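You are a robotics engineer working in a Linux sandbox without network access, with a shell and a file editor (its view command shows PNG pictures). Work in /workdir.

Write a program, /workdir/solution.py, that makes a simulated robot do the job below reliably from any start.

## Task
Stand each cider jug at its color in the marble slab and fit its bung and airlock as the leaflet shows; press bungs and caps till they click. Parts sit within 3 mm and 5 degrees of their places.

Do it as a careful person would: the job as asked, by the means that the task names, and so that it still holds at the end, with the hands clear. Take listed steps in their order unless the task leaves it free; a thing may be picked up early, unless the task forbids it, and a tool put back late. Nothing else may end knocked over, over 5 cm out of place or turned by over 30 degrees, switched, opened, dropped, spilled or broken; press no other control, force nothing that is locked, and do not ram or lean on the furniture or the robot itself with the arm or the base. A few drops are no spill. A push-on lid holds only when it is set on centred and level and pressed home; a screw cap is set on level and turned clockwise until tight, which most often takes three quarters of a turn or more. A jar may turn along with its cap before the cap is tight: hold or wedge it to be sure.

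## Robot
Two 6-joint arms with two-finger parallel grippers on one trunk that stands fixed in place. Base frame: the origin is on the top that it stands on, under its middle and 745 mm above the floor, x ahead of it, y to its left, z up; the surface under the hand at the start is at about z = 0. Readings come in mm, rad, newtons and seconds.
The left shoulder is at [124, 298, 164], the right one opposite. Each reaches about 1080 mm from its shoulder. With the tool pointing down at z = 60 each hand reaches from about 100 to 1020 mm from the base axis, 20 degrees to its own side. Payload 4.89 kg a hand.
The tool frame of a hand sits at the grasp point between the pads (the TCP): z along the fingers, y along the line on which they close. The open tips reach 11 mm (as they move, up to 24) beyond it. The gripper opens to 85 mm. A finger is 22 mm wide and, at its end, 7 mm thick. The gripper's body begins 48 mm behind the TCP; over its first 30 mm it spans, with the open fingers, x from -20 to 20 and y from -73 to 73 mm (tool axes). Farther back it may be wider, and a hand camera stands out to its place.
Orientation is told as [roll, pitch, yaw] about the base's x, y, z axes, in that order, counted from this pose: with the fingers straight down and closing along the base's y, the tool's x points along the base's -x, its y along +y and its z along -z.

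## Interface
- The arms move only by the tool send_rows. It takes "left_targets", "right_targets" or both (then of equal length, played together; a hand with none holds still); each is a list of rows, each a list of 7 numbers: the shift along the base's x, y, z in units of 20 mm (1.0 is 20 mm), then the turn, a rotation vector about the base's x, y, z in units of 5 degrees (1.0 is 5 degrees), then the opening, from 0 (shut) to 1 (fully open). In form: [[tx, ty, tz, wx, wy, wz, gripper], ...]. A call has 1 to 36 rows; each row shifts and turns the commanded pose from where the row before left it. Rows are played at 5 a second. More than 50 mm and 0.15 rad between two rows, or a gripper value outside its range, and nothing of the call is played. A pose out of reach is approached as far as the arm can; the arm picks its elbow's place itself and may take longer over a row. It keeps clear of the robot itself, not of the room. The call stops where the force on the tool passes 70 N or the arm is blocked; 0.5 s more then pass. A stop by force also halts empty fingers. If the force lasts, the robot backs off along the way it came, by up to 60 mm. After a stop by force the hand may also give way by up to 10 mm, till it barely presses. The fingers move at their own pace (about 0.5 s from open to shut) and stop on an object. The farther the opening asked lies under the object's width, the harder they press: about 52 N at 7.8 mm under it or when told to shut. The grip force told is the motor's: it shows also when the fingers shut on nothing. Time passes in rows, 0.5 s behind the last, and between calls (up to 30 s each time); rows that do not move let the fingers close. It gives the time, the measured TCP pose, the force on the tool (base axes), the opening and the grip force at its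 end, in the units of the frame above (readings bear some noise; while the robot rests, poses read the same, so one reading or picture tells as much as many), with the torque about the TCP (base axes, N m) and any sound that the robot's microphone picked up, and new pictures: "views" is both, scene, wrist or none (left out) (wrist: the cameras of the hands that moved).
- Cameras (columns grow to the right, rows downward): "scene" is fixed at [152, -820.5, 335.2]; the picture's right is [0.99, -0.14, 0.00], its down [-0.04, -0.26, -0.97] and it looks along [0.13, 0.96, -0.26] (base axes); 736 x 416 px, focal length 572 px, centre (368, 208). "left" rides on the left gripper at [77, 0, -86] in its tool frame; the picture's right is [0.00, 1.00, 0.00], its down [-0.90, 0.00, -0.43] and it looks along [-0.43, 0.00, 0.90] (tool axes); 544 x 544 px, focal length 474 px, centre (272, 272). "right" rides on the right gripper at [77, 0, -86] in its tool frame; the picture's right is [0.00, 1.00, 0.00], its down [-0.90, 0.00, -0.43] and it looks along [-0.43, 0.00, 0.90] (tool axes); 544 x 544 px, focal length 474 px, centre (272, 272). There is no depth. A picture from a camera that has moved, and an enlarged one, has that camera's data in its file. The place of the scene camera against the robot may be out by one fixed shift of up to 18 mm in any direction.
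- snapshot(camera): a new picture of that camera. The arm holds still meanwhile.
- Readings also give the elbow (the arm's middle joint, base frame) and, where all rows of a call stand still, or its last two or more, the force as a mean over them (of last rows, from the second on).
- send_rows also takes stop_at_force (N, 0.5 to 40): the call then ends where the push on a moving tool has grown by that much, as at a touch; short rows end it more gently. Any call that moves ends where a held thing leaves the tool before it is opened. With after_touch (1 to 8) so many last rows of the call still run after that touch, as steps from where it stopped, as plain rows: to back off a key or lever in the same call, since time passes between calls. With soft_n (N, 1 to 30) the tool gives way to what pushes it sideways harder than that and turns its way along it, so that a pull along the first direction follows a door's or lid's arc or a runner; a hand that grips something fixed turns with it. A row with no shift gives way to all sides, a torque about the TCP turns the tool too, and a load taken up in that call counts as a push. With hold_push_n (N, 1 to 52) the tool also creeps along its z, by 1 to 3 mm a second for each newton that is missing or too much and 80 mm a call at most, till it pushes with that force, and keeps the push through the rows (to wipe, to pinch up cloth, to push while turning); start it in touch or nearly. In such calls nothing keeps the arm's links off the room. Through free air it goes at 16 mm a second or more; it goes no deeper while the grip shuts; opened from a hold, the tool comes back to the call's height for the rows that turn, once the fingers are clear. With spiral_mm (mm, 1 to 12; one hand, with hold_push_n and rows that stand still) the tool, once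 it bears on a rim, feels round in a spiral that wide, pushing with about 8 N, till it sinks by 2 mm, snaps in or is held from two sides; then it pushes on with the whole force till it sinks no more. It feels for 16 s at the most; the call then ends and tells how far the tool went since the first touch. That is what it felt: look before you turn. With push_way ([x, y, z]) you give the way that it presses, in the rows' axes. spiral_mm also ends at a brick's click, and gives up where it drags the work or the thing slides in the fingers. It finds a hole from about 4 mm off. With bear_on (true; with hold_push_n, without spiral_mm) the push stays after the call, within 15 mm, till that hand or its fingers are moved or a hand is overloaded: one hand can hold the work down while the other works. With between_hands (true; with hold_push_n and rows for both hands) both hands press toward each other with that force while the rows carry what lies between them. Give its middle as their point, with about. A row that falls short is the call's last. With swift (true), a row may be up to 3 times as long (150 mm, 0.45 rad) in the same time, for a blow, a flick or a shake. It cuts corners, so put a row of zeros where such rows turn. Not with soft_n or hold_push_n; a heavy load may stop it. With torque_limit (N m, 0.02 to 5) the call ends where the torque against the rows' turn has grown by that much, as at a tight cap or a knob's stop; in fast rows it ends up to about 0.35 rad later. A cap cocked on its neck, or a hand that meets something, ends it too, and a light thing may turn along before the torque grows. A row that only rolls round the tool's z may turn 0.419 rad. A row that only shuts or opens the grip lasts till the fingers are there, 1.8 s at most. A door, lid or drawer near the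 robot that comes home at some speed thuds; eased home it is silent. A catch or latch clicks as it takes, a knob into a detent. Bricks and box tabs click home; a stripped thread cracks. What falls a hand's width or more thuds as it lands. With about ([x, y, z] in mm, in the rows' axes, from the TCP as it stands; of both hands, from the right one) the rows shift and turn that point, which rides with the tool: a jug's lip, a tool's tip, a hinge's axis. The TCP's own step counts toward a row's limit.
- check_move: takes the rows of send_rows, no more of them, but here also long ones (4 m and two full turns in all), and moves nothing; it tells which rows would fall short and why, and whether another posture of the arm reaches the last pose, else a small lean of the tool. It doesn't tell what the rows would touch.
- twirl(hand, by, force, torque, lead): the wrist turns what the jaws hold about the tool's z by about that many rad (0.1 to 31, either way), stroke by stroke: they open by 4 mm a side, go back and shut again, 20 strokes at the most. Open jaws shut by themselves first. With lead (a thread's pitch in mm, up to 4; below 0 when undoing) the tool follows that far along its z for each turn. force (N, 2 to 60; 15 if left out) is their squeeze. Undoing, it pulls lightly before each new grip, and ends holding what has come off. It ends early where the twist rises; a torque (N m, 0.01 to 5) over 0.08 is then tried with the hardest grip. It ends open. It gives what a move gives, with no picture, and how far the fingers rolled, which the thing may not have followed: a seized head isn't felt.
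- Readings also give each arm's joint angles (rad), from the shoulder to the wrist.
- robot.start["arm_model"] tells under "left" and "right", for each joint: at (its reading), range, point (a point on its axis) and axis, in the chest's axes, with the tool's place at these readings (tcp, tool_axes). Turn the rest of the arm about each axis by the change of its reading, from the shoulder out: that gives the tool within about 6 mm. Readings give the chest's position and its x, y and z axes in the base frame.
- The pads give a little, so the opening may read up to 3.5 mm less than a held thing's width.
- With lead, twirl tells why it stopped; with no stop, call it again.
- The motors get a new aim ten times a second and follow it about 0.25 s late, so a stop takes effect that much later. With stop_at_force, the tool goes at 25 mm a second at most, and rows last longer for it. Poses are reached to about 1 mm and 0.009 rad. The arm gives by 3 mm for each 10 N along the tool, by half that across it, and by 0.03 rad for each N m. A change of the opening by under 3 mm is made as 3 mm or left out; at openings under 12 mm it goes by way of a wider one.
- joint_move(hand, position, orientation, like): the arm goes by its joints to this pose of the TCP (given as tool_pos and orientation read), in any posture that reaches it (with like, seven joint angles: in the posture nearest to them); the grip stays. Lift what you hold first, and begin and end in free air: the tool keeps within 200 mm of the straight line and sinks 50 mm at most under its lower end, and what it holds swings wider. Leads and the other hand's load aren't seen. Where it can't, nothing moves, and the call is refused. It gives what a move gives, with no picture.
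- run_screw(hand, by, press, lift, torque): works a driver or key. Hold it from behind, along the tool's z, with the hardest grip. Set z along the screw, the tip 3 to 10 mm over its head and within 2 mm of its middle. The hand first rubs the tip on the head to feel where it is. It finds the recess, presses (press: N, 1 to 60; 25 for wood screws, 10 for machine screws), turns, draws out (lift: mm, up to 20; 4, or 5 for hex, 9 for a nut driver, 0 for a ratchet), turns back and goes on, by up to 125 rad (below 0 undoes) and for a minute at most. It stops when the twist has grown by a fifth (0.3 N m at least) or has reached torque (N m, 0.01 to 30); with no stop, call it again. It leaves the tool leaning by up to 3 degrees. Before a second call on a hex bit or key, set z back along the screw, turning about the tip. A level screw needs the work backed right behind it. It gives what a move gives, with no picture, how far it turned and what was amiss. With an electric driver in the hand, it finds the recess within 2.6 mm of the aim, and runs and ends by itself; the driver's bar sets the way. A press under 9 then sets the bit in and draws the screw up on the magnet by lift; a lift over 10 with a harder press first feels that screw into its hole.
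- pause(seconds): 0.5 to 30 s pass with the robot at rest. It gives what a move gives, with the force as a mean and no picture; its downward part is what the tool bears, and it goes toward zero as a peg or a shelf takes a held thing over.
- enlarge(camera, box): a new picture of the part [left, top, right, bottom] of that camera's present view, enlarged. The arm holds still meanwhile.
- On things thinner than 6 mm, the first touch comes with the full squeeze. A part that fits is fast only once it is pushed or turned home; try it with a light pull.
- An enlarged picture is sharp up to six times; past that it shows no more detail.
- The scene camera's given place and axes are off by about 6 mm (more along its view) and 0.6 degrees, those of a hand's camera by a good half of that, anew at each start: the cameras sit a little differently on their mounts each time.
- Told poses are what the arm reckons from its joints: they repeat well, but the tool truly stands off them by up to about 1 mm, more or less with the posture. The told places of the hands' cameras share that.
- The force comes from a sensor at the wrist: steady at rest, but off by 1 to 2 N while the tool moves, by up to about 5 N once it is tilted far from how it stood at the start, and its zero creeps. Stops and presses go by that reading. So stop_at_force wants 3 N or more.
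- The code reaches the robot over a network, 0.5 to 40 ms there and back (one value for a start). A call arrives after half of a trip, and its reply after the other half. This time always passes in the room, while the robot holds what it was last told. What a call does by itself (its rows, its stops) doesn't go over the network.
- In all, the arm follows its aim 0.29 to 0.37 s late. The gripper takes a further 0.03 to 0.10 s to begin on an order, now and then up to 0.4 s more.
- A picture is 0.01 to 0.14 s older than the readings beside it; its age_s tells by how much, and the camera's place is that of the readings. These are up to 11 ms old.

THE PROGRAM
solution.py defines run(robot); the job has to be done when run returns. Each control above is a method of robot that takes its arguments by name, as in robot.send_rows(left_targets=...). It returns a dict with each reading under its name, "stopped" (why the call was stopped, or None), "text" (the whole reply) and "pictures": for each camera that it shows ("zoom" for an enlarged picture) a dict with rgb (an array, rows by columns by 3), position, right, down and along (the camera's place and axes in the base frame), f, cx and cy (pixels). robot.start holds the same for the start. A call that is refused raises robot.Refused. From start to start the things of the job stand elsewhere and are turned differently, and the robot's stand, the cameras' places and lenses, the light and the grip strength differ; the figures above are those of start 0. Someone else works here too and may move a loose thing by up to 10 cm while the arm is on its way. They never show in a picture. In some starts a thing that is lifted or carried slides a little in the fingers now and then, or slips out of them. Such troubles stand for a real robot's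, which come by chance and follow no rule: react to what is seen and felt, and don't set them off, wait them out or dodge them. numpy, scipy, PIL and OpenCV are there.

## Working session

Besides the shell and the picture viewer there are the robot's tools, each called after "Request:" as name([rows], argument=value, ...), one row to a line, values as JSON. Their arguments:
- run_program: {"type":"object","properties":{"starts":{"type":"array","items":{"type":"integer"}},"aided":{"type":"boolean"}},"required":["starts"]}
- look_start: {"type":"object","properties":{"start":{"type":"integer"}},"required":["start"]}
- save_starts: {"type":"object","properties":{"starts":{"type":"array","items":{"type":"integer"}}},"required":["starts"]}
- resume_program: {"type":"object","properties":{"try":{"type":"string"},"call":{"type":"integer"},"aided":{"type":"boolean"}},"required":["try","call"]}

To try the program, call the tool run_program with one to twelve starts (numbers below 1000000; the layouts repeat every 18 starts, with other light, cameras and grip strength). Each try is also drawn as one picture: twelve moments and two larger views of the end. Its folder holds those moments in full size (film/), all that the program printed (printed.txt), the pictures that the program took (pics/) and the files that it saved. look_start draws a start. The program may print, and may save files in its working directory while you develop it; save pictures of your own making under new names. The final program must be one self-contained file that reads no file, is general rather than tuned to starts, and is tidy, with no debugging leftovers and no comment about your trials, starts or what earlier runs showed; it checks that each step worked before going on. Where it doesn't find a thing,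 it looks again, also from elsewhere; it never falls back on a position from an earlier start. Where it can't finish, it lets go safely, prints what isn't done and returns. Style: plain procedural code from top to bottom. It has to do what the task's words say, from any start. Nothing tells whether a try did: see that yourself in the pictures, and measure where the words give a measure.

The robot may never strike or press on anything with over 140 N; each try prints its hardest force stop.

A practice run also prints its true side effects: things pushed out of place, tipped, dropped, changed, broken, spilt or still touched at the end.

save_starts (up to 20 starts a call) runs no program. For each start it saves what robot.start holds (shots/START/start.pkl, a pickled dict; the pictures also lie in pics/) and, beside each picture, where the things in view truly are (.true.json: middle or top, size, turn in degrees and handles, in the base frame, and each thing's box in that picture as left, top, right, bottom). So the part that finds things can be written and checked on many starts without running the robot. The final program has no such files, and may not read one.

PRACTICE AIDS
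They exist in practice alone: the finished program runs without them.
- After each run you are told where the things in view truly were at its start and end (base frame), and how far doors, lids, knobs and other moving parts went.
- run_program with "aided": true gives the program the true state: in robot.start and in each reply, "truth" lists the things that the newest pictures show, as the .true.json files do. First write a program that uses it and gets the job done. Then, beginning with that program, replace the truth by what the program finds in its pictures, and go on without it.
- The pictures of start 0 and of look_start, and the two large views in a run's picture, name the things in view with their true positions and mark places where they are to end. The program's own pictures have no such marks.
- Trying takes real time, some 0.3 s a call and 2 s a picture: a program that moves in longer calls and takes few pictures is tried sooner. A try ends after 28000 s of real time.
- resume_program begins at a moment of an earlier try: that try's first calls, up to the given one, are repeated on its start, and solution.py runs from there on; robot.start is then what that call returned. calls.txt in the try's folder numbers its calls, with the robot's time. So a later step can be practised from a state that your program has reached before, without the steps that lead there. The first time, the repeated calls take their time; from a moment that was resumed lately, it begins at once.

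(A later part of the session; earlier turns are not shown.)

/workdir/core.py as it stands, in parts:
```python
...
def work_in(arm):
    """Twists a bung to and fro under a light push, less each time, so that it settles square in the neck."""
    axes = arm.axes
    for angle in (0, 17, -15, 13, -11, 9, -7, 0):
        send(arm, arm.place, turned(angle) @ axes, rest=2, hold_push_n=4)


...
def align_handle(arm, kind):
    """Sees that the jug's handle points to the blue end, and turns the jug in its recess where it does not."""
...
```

```bash
cd /workdir; cat mk.sh; cat rep.py; cat by2.py
```

```text
cd /workdir; cat core.py devtail.py > solution.py; python3 -m py_compile solution.py
import sys,glob,re
for d in sorted(sum([glob.glob('runs/'+a+'*') for a in sys.argv[1:]],[])):
    T=open(d+'/out.txt').read().split('\n'); print('##',d[5:]); ctx=''
    for l in T:
        if '=====' in l: ctx=' '.join(l.split()[2:4])
        m=re.search(r'sup ([\d.]+)',l); odd=False
        if m and float(m.group(1))<(0.5 if 'slab yaw' not in l else 0.55): odd=True
        m=re.search(r'slide \[(.*?)\] turn \[(.*?)\]',l)
        if m and (max(abs(float(x)) for x in m.group(1).split(','))>2.5 or abs(float(m.group(2).split(',')[2]))>2): odd=True
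        m=re.search(r'err \[(.*?)\]',l)
        if m and max(abs(float(x)) for x in m.group(1).split(','))>2.6 and 'seek slab' not in l: odd=True
        m=re.search(r'tilt (\d+)',l)
        if m and int(m.group(1))>1: odd=True
        if 'PRINT' in l and 'Both' not in l or 'WITHDRAW' in l or '!!' in l and not l.endswith("['heard: snap']"): odd=True
        if odd: print(ctx,l[:170])
    print('  peak',[max(eval(m)) for m in re.findall(r'press (\[.*?\])','\n'.join(T))],'handles',len(re.findall(r"\] handle",'\n'.join(T))))
import glob,pickle,sys,numpy as np
from h1 import *
for d in sorted(sum([glob.glob('runs/'+a) for a in sys.argv[1:]],[])):
    L=pickle.load(open(d+'/log.pkl','rb'))
    for h in ('left','right'):
        R=[r for r in L if r['hand']==h]
        tk=[r for r in R if r['tag']=='bung take']; ho=[r for r in R if r['tag']=='bung measure_hold']; al=[r for r in R if r['tag'].startswith('chamber') and 'locate_seat' in r['tag']]
        if not(tk and ho and al): continue
        def rel(r):
            p,ax=pose(r); yaw=np.degrees(np.arctan2(-ax[0,1],ax[1,1])); b,t=true(r,'bung',p); return wrap(t['yaw']-yaw+45+45)%90-45,((b-p)@turned(yaw)).round(1),t
        a,_,_=rel(tk[-1]); b,s,t=rel(ho[-1]); p=pose(al[-1])[0]
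        e=true(al[-1],'bung',p); j=true(al[-1],'jug',e[0])[1]; sl=true(al[-1],'slab',p)[1]
        x=(e[1]['yaw']-j['yaw']+45)%90-45
        if abs(x)>=3 or abs(b-a)>2.5 or abs(s[2]+13.7)>2.2: print(d[5:],h,'take %.0f hold %.0f'%(a,b),s,'| hold-slab',t['yaw']-sl['yaw'],'end-jug',x,'jug-slab',j['yaw']-sl['yaw'])
        else: print('.',end='')
```

```bash
cd /workdir && sed -n 400,802p core.py
```

```text
def in_reach(arm, poses):
    rows, place, axes = [], arm.place, arm.axes
    for next_place, next_axes in poses:
        rows.append(make_row(next_place - place, Rotation.from_matrix(next_axes @ axes.T).as_rotvec(), arm.opening))
        place, axes = next_place, next_axes
    return "every row is in reach" in arm.robot.check_move(**{arm.hand + "_targets": rows})["text"]


def park(arm):
    travel(arm, [330, 520 * SIDES[arm.hand]], tool_axes(0))


# ---------------------------------------------------------------- looking

def look(arm):
    reply = arm.robot.snapshot(camera=arm.hand)
    return make_view(reply["pictures"][arm.hand], arm.mount)


def seek(arm, name, find, near, yaw, ahead):
    """Looks for a thing from over a place, then from around it; ends with it that far ahead of the camera.

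    Every other look is steeper, for what hides or glares. A held part is not carried out toward the leaflet.
    """
    for number, around in enumerate(SEARCH):
        if arm.taken and around[0] > 0:
            continue
        stand_off = (CAMERA_BEHIND - (min(ahead, 25) if number % 2 else ahead)) * heading(yaw)
        spot, reach = near + [*around, 0], 140
        for _ in range(3):
            viewpoint = (at_height(spot + stand_off, TRAVEL), tool_axes(yaw))
            if not in_reach(arm, [(at_height(arm.place, TRAVEL), arm.axes), viewpoint]):
                break
            travel(arm, *viewpoint)
            view = look(arm)
            found = find(view, spot, reach)
            if found is None:
                break
            if apart(found["top"], spot) < 25:
                return {**found, "view": view}
            spot, reach = at_height(found["top"], near[2]), 40
    raise Trouble(f"the {name} is not to be seen")


def calibrate(arm):
    """Finds the slab and, by looking at it from several sides and heights, how the camera sits on the hand."""
    in_front = np.array([310.0, 80.0, SLAB_TOP])
    slab = seek(arm, "slab", lambda view, spot, reach: find_slab(view, "blue", spot, reach), in_front, 0, CAMERA_BEHIND)
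    pictures = [slab["view"]["picture"]]
    for height, yaw in ((300, -45), (210, -45), (210, 45), (210, 135), (300, 135)):
        move(arm, at_height(slab["top"], height), tool_axes(-SIDES[arm.hand] * yaw))
        pictures.append(look(arm)["picture"])
    for _ in range(2):
        views = [make_view(picture, arm.mount) for picture in pictures]
        fits = [find_slab(view, "blue", slab["top"], 20) or find_slab(view, "brown", slab["top"], 20) for view in views]
        sightings = [(picture, fit) for picture, fit in zip(pictures, fits) if fit]
        mount, error = solve_mount(sightings) if len(sightings) >= 5 else (None, np.inf)
        if error > 1.0:
            raise Trouble("the views of the slab do not agree")
        arm.mount = mount
    arm.slab = sightings[0][1]


def survey(arm, glazes):
    """Finds the jug on this arm's side of the slab and notes where to look for the other parts of its board."""
    def find_jug(view, spot, reach):
        jugs = [(find_part(view, "jug", glaze, spot, reach), glaze) for glaze in glazes]
        return max(({**jug, "glaze": glaze} for jug, glaze in jugs if jug), key=lambda jug: jug["score"], default=None)

    beside = at_height(arm.slab["top"] + [50, 290 * SIDES[arm.hand], 0], PARTS["jug"]["stands"])
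    jug = seek(arm, "jug", find_jug, beside, 0, CAMERA_BEHIND)
    arm.glaze = jug["glaze"]
    arm.last_seen = {kind: at_height(jug["top"] - [55, 45, 0], part["stands"]) for kind, part in PARTS.items()}
    arm.last_seen["jug"] = jug["top"]


def recess_offset(arm, yaw):
    """The way from the middle of a slab with this yaw to the recess for this arm's jug."""
    return RECESS * heading(yaw) * (1 if arm.glaze == "blue" else -1)


def locate_part(arm, kind):
    """Where a part stands now and which way it faces. The small parts face the way that their board does."""
    found = seek(arm, kind, lambda view, spot, reach: find_part(view, kind, arm.glaze, spot, reach),
                 arm.last_seen[kind], 0, 50 if kind == "jug" else CAMERA_BEHIND)
    arm.last_seen[kind] = top = found["top"]
    if kind == "jug":
        return top, handle_yaw(found["view"], top, 0, 180)
    if kind == "bung":
        chamber = find_part(found["view"], "chamber", arm.glaze, at_height(top, PARTS["chamber"]["stands"]), 75)
        if chamber and abs(apart(chamber["top"], top) - 63) < 4:
            arm.last_seen["chamber"] = chamber["top"]
            arm.board_yaw = np.degrees(np.arctan2(*(top - chamber["top"])[1::-1]))
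    return top, arm.board_yaw


def locate_fitted(arm, kind, yaw):
    """Where a part sits on this arm's jug in the slab."""
    found = seek(arm, kind + " in the slab", lambda view, spot, reach: find_fitted(view, kind, arm.glaze, spot, reach),
                 at_height(arm.axis, PARTS[kind]["seat"]), yaw, 35)
    arm.axis = found["top"]
    return found


def locate_seat(arm, kind, yaw):
    """Where the held part's top is to be let go."""
    if kind == "jug":
        arm.slab = seek(arm, "slab", lambda view, spot, reach: find_slab(view, arm.glaze, spot, reach),
                        arm.slab["top"], wrap(2 * arm.slab["yaw"] + 180) / 2, 15)
        arm.axis = arm.slab["top"] + recess_offset(arm, arm.slab["yaw"])
    else:
        locate_fitted(arm, PARTS[kind]["base"], yaw)
    if kind == "float":
        return at_height(arm.axis, PARTS["chamber"]["seat"] + 1.5 + SHUT_TIPS - PARTS["float"]["grip"])
    return at_height(arm.axis, PARTS[kind]["seat"])


# ---------------------------------------------------------------- taking a part

def grasp_pose(kind, top, yaw, lean, aside):
    """The tool's pose with its pads' ends on a part; a lean keeps the ends where they are, a little higher."""
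    axes = tool_axes(yaw, lean)
    return top + aside * heading(yaw) + UP * (PARTS[kind]["grip"] - 19 + lean / 6) - 19 * axes[:, 2], axes


def meets_block(arm, kind, top, yaw):
    """Tells whether the open fingers round a float or cap would come down on the block of its board."""
    inside = (PARTS[kind]["width"] + CLEARANCE) / 2
    fingers = [(x, side * y, 0) for x in (-11, 0, 11) for y in (inside, inside + 12) for side in (-1, 1)]
    block = (arm.last_seen["bung"] + arm.last_seen["chamber"]) / 2
    spots = (top + fingers @ turned(yaw).T - block) @ turned(arm.board_yaw)
    return kind in ("float", "cap") and (np.abs(spots[:, :2]) < np.add(BLOCK, 2.5)).all(axis=1).any()


def choose_grasp(arm, kind, top, facing):
    """The tool's turn against the part, its lean and its way aside, with which the arm reaches the part and its seat.

    The fingers keep off a jug's handle, and stand askew to the row of small parts to keep off the neighbours.
    Beside the block, or where they were blocked before, they come from other sides.
    """
    if kind == "jug":
        options = [(180, 0, 0), (0, 0, 0)]
    else:
        ways = [(twist, aside) for aside in (0, -4, 4) for twist in np.roll([45, 135, 0, 90], -arm.blocked)]
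        free = [(twist, aside) for twist, aside in ways
                if not meets_block(arm, kind, top + aside * heading(facing + twist), facing + twist)]
        options = [(twist, lean, aside) for lean in (0, 4, 8, 12, 16, 20) for twist, aside in (free or ways)[:2]]
    seat = at_height(arm.slab["top"] + recess_offset(arm, arm.slab["yaw"]), PARTS[kind]["seat"])
    for twist, lean, aside in options:
        start, axes = grasp_pose(kind, top, facing + twist, lean, aside)
        end, end_axes = grasp_pose(kind, seat, arm.slab["yaw"] + twist, lean, aside)
        over = (at_height(start, TRAVEL), axes)
        margin = [(start + nudge, axes) for nudge in ([-3, -3, -2], [-3, 3, -2], [0, 0, 0])]
        if in_reach(arm, [over, *margin, over, (at_height(end, TRAVEL), end_axes), (end, end_axes)]):
            return twist, lean, aside
    raise Trouble("it is out of reach")


def lower(arm, place):
    """Lowers the open fingers, ready to stop at a touch."""
    if not send(arm, place, arm.axes, stop_at_force=8) and arm.place[2] > place[2] + 2:
        arm.blocked += 1
        raise Trouble("the fingers met something on the way down")


def grip(arm, kind, top, yaw, lean=0, aside=0):
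    """Lowers the open fingers round a part from close over it and shuts them."""
    place, axes = grasp_pose(kind, top, yaw, lean, aside)
    move(arm, at_height(place, top[2] + HOVER), axes)
    lower(arm, place)
    set_fingers(arm, PARTS[kind]["width"] - PARTS[kind]["squeeze"])
    if not holds(arm):
        raise Trouble("the fingers shut on nothing")


def take(arm, kind):
    """Finds a part, grips it and lifts it to the travelling height. Returns the grasp that was chosen."""
    arm.opening = PARTS[kind]["width"] + CLEARANCE
    top, facing = locate_part(arm, kind)
    twist, lean, aside = choose_grasp(arm, kind, top, facing)
    place, axes = grasp_pose(kind, top, facing + twist, lean, aside)
    travel(arm, place, axes)
    move(arm, at_height(place, max(top[2], PARTS["chamber"]["stands"]) + HOVER))
    lower(arm, at_height(place, top[2] + HOVER))
    view = look(arm)
    close = fit_standing(view, SHADED[kind], top)
    if close["support"] < 0.4 or apart(close["top"], top) > 10:
        raise Trouble("it is no longer where it was seen")
    arm.last_seen[kind] = top = close["top"]
    if kind == "jug" and twist:
        facing = handle_yaw(view, top, facing, 8)
    grip(arm, kind, top, facing + twist, lean, aside)
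    arm.taken, arm.blocked = (arm.place, arm.axes), 0
    move(arm, arm.place + 45 * UP, step=15)
    move(arm, at_height(arm.place, TRAVEL), step=30)
    return twist, lean, aside


def let_go(arm):
    arm.taken = None
    set_fingers(arm, arm.reply[arm.hand + "_gripper_width"] + CLEARANCE)
    move(arm, arm.place + 38 * UP, step=20)


# ---------------------------------------------------------------- fitting a part

def measure_hold(arm, view, kind, yaw, twist, lean, aside):
    """Sees how the part now sits in the fingers.

    Returns the tool's axes that make it face right, and the way from the TCP to its top then.
    """
    place = measured(arm)[0]
    expected = place - grasp_pose(kind, np.zeros(3), yaw, lean, aside)[0]
    across = heading(yaw + 90)
    give = 1 - arm.reply[arm.hand + "_gripper_width"] / 32.6 if kind == "bung" else 0
    fits = [fit_part(view, SHADED[kind], expected + rise * UP, (2, 2, 2), 8, np.eye(3) - give * np.outer(across, across))
            for rise in (0, -3, 3, -6, 6, -9, 9, -12, 12, -15, -18)]
    fit = max(fits, key=lambda fit: fit["support"])
    if fit["support"] < 0.35:
        return tool_axes(yaw, lean), expected - place
    swing = wrap(handle_yaw(view, fit["top"], yaw - twist, 30) - yaw + twist) if kind == "jug" and twist else 0.0
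    return tool_axes(yaw - swing, lean), turned(-swing) @ (fit["top"] - place)


def withdraw(arm, place):
    """Draws the held part back to a place, unless a light pull shows that it is stuck and takes the jug along."""
    start = arm.place
    send(arm, start + 9 * UP, arm.axes, step=3, rest=3)
    if push_felt(arm) < arm.load - 3:
        send(arm, start, arm.axes, step=3, stop_at_force=8)
        return False
    move(arm, place, step=10)
    return True


def work_in(arm):
    """Twists a bung to and fro under a light push, less each time, so that it settles square in the neck."""
    axes = arm.axes
    for angle in (0, 17, -15, 13, -11, 9, -7, 0):
        send(arm, arm.place, turned(angle) @ axes, rest=2, hold_push_n=4)


def set_in(arm, kind, twist, lean, aside):
    """Lowers the held part into its place with a light push, and lets go once it has gone in far enough.

    A bung that drops in without any drag will not catch: it is turned a little and set in again.
    """
    part, further = PARTS[kind], 30 if twist < 90 else -30
    for _ in range(5):
        seat = locate_seat(arm, kind, arm.slab["yaw"] + twist)
        yaw = arm.slab["yaw"] + twist
        clear = (part["entry"] + 32) * UP
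        place, axes = grasp_pose(kind, seat, yaw, lean, aside)
        travel(arm, place, axes)
        move(arm, place + clear, step=25)
        view = look(arm)
        axes, to_top = measure_hold(arm, view, kind, yaw, twist, lean, aside)
        base = fit_part(view, SHAPES[part["base"]], arm.axis, search=6)
        support, shift = (0.25, 3.5) if kind == "jug" else (0.35, 2.0)
        if base["support"] > support and apart(base["top"], seat) < shift:
            seat = at_height(base["top"], seat[2])
        place = at_height(seat - to_top, place[2]) if kind == "float" else seat - to_top
        send(arm, place + (part["entry"] + 8) * UP, axes, step=12, rest=2)
        arm.clicked, arm.load = False, push_felt(arm)
        send(arm, place - (0 if kind == "float" else 4) * UP, axes, part["pace"], stop_at_force=9 if kind == "bung" else 6)
        if not holds(arm):
            raise Trouble("it slipped out of the fingers")
        proud = measured(arm)[0][2] - place[2]
        loose = kind == "bung" and proud < 3 and not arm.clicked
        if (proud < part["proud"] and not loose) or not withdraw(arm, place + clear):
            if kind == "bung" and not arm.clicked:
                work_in(arm)
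            let_go(arm)
            return
        if loose:
            twist += further
    raise Trouble("it does not go in")


def place_part(arm, kind):
    """Takes a part to its place and sees that it sits there. A bung or cap still stands proud, to be pressed."""
    set_in(arm, kind, *take(arm, kind))
    if kind in ("bung", "cap"):
        return
    found = locate_fitted(arm, kind, arm.slab["yaw"] + (180 if kind == "jug" else 45))
    seen = fit_standing(found["view"], FITTED[kind], found["top"])
    if seen["top"][2] > PARTS[kind]["seat"] + 6:
        arm.last_seen[kind] = seen["top"]
        raise Trouble("it sits too high")


def press_home(arm, kind):
    """Presses on a bung or cap with the shut finger tips, harder step by step, till it clicks."""
    if arm.clicked:
        return
    if arm.place[2] > TRAVEL - 3:
        locate_fitted(arm, kind, arm.slab["yaw"] + 45)
    home = at_height(arm.axis, PARTS[kind]["seat"] + SHUT_TIPS)
    axes = tool_axes(arm.slab["yaw"] + 45)
    move(arm, home + 35 * UP, axes)
    set_fingers(arm, 0)
    if send(arm, home - 5 * UP, axes, PARTS[kind]["pace"], stop_at_force=5):
        raise Trouble("it is not there to be pressed")
    for _ in range(20):
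        if not send(arm, arm.place - 2.5 * UP, axes) or arm.clicked or push_felt(arm) > 62:
            break
    move(arm, home + 35 * UP, step=20)
    if not arm.clicked:
        raise Trouble("it did not click")


def align_handle(arm, kind):
    """Sees that the jug's handle points to the blue end, and turns the jug in its recess where it does not."""
    arm.opening = PARTS["jug"]["width"] + CLEARANCE
    for allowed in (2.0, 2.5, 3.0, 3.5):
        found = locate_fitted(arm, kind, arm.slab["yaw"] + 180)
        lip = at_height(found["top"], PARTS["jug"]["seat"])
        slabs = [fit_slab(found["view"], at_height(lip, SLAB_TOP) - recess_offset(arm, yaw), yaw)
                 for yaw in arm.slab["yaw"] + np.arange(-30, 31, 5)]
        slab = max(slabs, key=lambda fit: fit["support"])
        if slab["support"] > 0.4:
            arm.slab = slab
        facing = handle_yaw(found["view"], lip, arm.slab["yaw"], 40)
        if abs(wrap(facing - arm.slab["yaw"])) < allowed:
            return
        travel(arm, lip, tool_axes(facing + 180))
        grip(arm, "jug", lip, facing + 180)
        send(arm, arm.place, tool_axes(arm.slab["yaw"] + 180), rest=2)
        let_go(arm)
    raise Trouble("the handle points the wrong way")


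def centre_float(arm, kind):
    """Sees that the float stands in the middle of its chamber, and slides it there under the shut finger tips."""
    for allowed in (1.7, 2.0, 2.3, 2.6, 3.0):
        found = locate_fitted(arm, kind, arm.slab["yaw"] + 45)
        top = fit_part(found["view"], SHADED[kind], found["top"], search=5)["top"]
        rim = fit_part(found["view"], SHAPES["chamber"], at_height(top, PARTS["chamber"]["seat"]))["top"]
        if apart(rim, top) < allowed:
            return
        touch = at_height((rim + top) / 2, PARTS[kind]["seat"] + SHUT_TIPS)
        move(arm, touch + 20 * UP)
        set_fingers(arm, 0)
        if not send(arm, touch - 4 * UP, arm.axes, 1.2, stop_at_force=3) and arm.place[2] < touch[2] + 3:
            send(arm, arm.place + at_height(rim - top, 0), arm.axes, 0.5, hold_push_n=3)
        move(arm, arm.place + 25 * UP, step=10)
    raise Trouble("it stands off the middle")


# ---------------------------------------------------------------- the job

def back_off(arm):
    """Ends an attempt safely: a part that is being carried goes back to where it was taken from."""
    taken, arm.taken = arm.taken, None
    if taken and holds(arm):
        place, axes = taken
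        send(arm, at_height(arm.place, TRAVEL), arm.axes, step=25)
        send(arm, at_height(place, TRAVEL), axes, step=30)
        send(arm, place + 45 * UP, axes, step=25)
        send(arm, place - 8 * UP, axes, step=3, stop_at_force=6)
    if holds(arm):
        set_fingers(arm, arm.reply[arm.hand + "_gripper_width"] + CLEARANCE)
    send(arm, at_height(arm.place, TRAVEL), arm.axes, step=25)


def attempt(arm, step, *details):
    """Does a step, trying afresh where it goes wrong. Tells whether it worked."""
    for _ in range(ATTEMPTS):
        try:
            step(arm, *details)
            return True
        except (Trouble, arm.robot.Refused) as trouble:
            print(f"{arm.hand} arm, {step.__name__.replace('_', ' ')}", *details, "-", trouble)
            back_off(arm)
    return False


def make_arm(robot, hand):
    arm = SimpleNamespace(robot=robot, hand=hand, reply=robot.start, opening=FULL_OPENING, mount=np.zeros(6),
                          taken=None, clicked=False, load=0.0, blocked=0, glaze=None, board_yaw=-90.0, done=[])
    arm.place, arm.axes = measured(arm)
    return arm


def run(robot):
    arms = [make_arm(robot, hand) for hand in SIDES]
    for arm in arms:
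        attempt(arm, park)
    for arm in arms:
        if attempt(arm, calibrate):
            attempt(arm, survey, [glaze for glaze in GLAZES if all(glaze != other.glaze for other in arms)])
        attempt(arm, park)
    finishing = {"jug": [align_handle], "bung": [press_home, align_handle], "float": [centre_float], "cap": [press_home]}
    for number, kind in enumerate(PARTS):
        steps = [place_part, *finishing.get(kind, [])]
        for arm in arms:
            if arm.glaze and len(arm.done) == number:
                if all(attempt(arm, step, kind) for step in steps):
                    arm.done.append(kind)
                attempt(arm, park)
    missing = [f"{glaze} {kind}" for glaze in GLAZES for kind in PARTS
               if not any(arm.glaze == glaze and kind in arm.done for arm in arms)]
    print("Not done: " + ", ".join(missing) if missing else "Both jugs stand in the slab with bungs and airlocks fitted.")
```

```bash
cd /workdir && cat devtail.py; cat fl.py; ls runs | tail -8; df -h /workdir | tail -1
```

```text
# ================= DEV HARNESS (logging only) =================
import pickle as _pickle, sys as _sys, time as _time
_F=open('out.txt','w'); _LOG=[]; _T={'t':0,'truth':[],'kind':'','pics':0}
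def _say(*a): print(f"[{_T['t']:.0f}]",*a,file=_F,flush=True)
def _r(x): return np.round(np.asarray(x,float),1).tolist()
_NM={'jug':'stoneware','bung':'bung','chamber':'chamber','float':'float','cap':'airlock cap','slab':'slab'}
def _true(kind,near):
    c=[t for t in _T['truth'] if _NM[kind] in t['name']]
    if not c: return None,None
    t=min(c,key=lambda t:apart(t['centre'],near))
    return np.array([*t['centre'][:2],t['foot_top_z'][1]])-(heading(t['yaw']) if kind=='jug' else 0),t
def _cmp(kind,top):
    p,t=_true(kind,top)
    return '' if t is None else f"err {_r(top-p)} tyaw {t['yaw']} tilt {t['tilt']}"
class _Robot:
    def __init__(s,r): s.r=r; s.start=r.start; s.Refused=r.Refused
    def __getattr__(s,n):
        def f(**k):
            r=getattr(s.r,n)(**k)
            _T['t']=r.get('t',_T['t']); _T['truth']=r.get('truth',_T['truth']); _T['calls']=_T.get('calls',0)+1
            if n=='send_rows':
                ex=[l[:100] for l in r['text'].split('\n') if not l.startswith(('left_','right_','chest','t:','head pan','left joints','right joints','stops so far')) and 'as much as was asked' not in l]
                if ex: _say('   !!',ex)
            if r.get('pictures'):
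                st=[f.f_code.co_name for f in _frames()]
                for h,p in r['pictures'].items():
                    _LOG.append({**{a:b for a,b in r.items() if a!='pictures'},**({a:b for a,b in _T['arms'][h].reply.items() if a.startswith(h)} if h in _T.get('arms',{}) else {}),'hand':h,'tag':_T['kind']+' '+'/'.join({'place_part':'check_fitted','set_in':'measure_hold'}.get(x,x) for x in st[::-1] if (x!='place_part' or not {'take','set_in'}&set(st)) and (x!='set_in' or 'locate_seat' not in st) and x in('calibrate','survey','locate_part','take','locate_seat','set_in','place_part','press_home','align_handle','centre_float')),'call':_T['calls'],'mount':_T.get('arms',{}).get(h) and _T['arms'][h].mount,'pictures':{h:{**p,'rgb':cv2.imencode('.jpg',p['rgb'],[1,97,cv2.IMWRITE_JPEG_SAMPLING_FACTOR,cv2.IMWRITE_JPEG_SAMPLING_FACTOR_444])[1]}}})
            return r
        return f
def _frames():
    f=_sys._getframe()
    while f: yield f; f=f.f_back
def _wrap(name,after):
    fn=globals()[name]
    def w(*a,**k):
        out=fn(*a,**k); after(out,*a); return out
    w.__name__=name
    globals()[name]=w
_wrap('make_arm',lambda o,*a:_T.setdefault('arms',{}).update({o.hand:o}))
_wrap('solve_mount',lambda o,*a:_say('mount',_r(o[0][:3]),np.degrees(o[0][3:]).round(2),round(o[1],2),len(a[0])))
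_wrap('seek',lambda o,arm,name,*a:_say(f'#{len(_LOG)-1} seek',name,_r(o['top']),'sup %.2f'%o['support'],_cmp(name.split()[0],o['top']),round(o.get('yaw',0),1) or ''))
_wrap('choose_grasp',lambda o,arm,kind,top,facing:_say('grasp',[int(x) for x in o],'facing %.1f'%facing))
_wrap('handle_yaw',lambda o,v,top,*a:_say('handle %.1f'%o,_cmp('jug',top)))
def _hold(o,arm,view,kind,yaw,twist,lean,aside):
    p=measured(arm)[0]; n=-grasp_pose(kind,np.zeros(3),yaw,lean,aside)[0]
    _say(f'#{len(_LOG)-1} hold: slide',_r((o[1]-n)@turned(yaw)),'turn',_r(Rotation.from_matrix(o[0]@tool_axes(yaw,lean).T).as_rotvec(degrees=True)),'sup %.2f'%_T['sup'],'w',arm.reply[arm.hand+'_gripper_width'],_cmp(kind,p+o[1]))
_wrap('measure_hold',_hold)
_wrap('fit_part',lambda o,*a:_T.update(sup=max(o['support'],_T.get('sup',0))))
_wrap('look',lambda o,*a:_T.update(sup=0))
def _sf(o,view,kind,top):
    if _sys._getframe(2).f_code.co_name in('take','place_part'): _say(f'#{len(_LOG)-1} close',_r(o['top']-top),'sup %.2f'%o['support'],_cmp(_T['kind'],o['top']))
_wrap('fit_standing',_sf)
_send=send
def send(arm,place,axes,step=40.0,rest=0,**o):
    out=_send(arm,place,axes,step,rest,**o); r=arm.reply; h=arm.hand
    if o.get('stop_at_force') and (not out or o['stop_at_force']!=8): _say('  guard',o['stop_at_force'],'through' if out else 'stopped','off',_r(measured(arm)[0]-place),'F',r[h+'_ft_force'])
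    if _sys._getframe(1).f_code.co_name=='press_home' and not o:
        _T['F']=_T.get('F',[])+[round(push_felt(arm))]
        if arm.clicked or not out: _say('  press',_T.pop('F'),'z',r[h+'_tool_pos'][2],arm.clicked)
    return out
_attempt=attempt
def attempt(arm,step,*a):
    if step.__name__=='place_part': _T['kind']=a[0]; _say('=====',arm.hand,a[0],'call',_T.get('calls'))
    return _attempt(arm,step,*a)
_wrap('withdraw',lambda o,arm,*a:_say('WITHDRAW',o))
_wrap('align_handle',lambda o,arm,*a:_say('slab yaw %.1f sup %.2f'%(arm.slab['yaw'],arm.slab['support'])))
_print=print
def print(*a,**k):
    if not k: _say('PRINT',*a)
    _print(*a,**k)
_run=run
def run(robot):
    try: _run(_Robot(robot))
    finally: _pickle.dump(_LOG,open('log.pkl','wb'))
def _fp(o,view,kind,top,*a):
    if _sys._getframe(2).f_code.co_name=='set_in': _say('  base',_r(o['top']-top),'s %.2f'%o['support'])
_wrap('fit_part',_fp)
_wrap('apart',lambda o,a,b:_sys._getframe(2).f_code.co_name=='centre_float' and _say('  float off',_r((b-a)[:2]),'true',_r((_true('float',a)[0]-_true('chamber',a)[0])[:2]) if _T['truth'] and _true('float',a)[1] and _true('chamber',a)[1] else ''))
# float offset from its chamber: after the drop, at the last sighting
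import glob,pickle,sys,numpy as np
from core import apart
A=[]
for d in sorted(sum([glob.glob('runs/'+a) for a in sys.argv[1:]],[])):
    L=pickle.load(open(d+'/log.pkl','rb'))
    for h in ('left','right'):
        o=[]; ref=None
        for r in L:
            if r['hand']==h and r['tag']=='float check_fitted': ref=ref if ref is not None else np.array(r[h+'_tool_pos'])
            if ref is None: continue
            F=[t for t in r['truth'] if 'float' in t['name'] and t['centre'][2]>170 and apart(t['centre'],ref)<60]; C=[t for t in r['truth'] if 'chamber' in t['name'] and apart(t['centre'],ref)<60]
            if F and C:
                e=tuple(int(x) for x in np.subtract(F[0]['centre'],C[0]['centre'])[:2])
                if not o or o[-1][1]!=e: o.append((r['tag'][:14],e))
        if o: print(d[5:],h,o)
038_start61
038_start62
038_start63
043_start56
044_start58
045_start58
046_start58
047_start62
/dev/vda        252G  4.7G   77G   6% /
```

```bash
cd /workdir
./mk.sh && awk 'length>130' core.py
```

```text
(no output)
```

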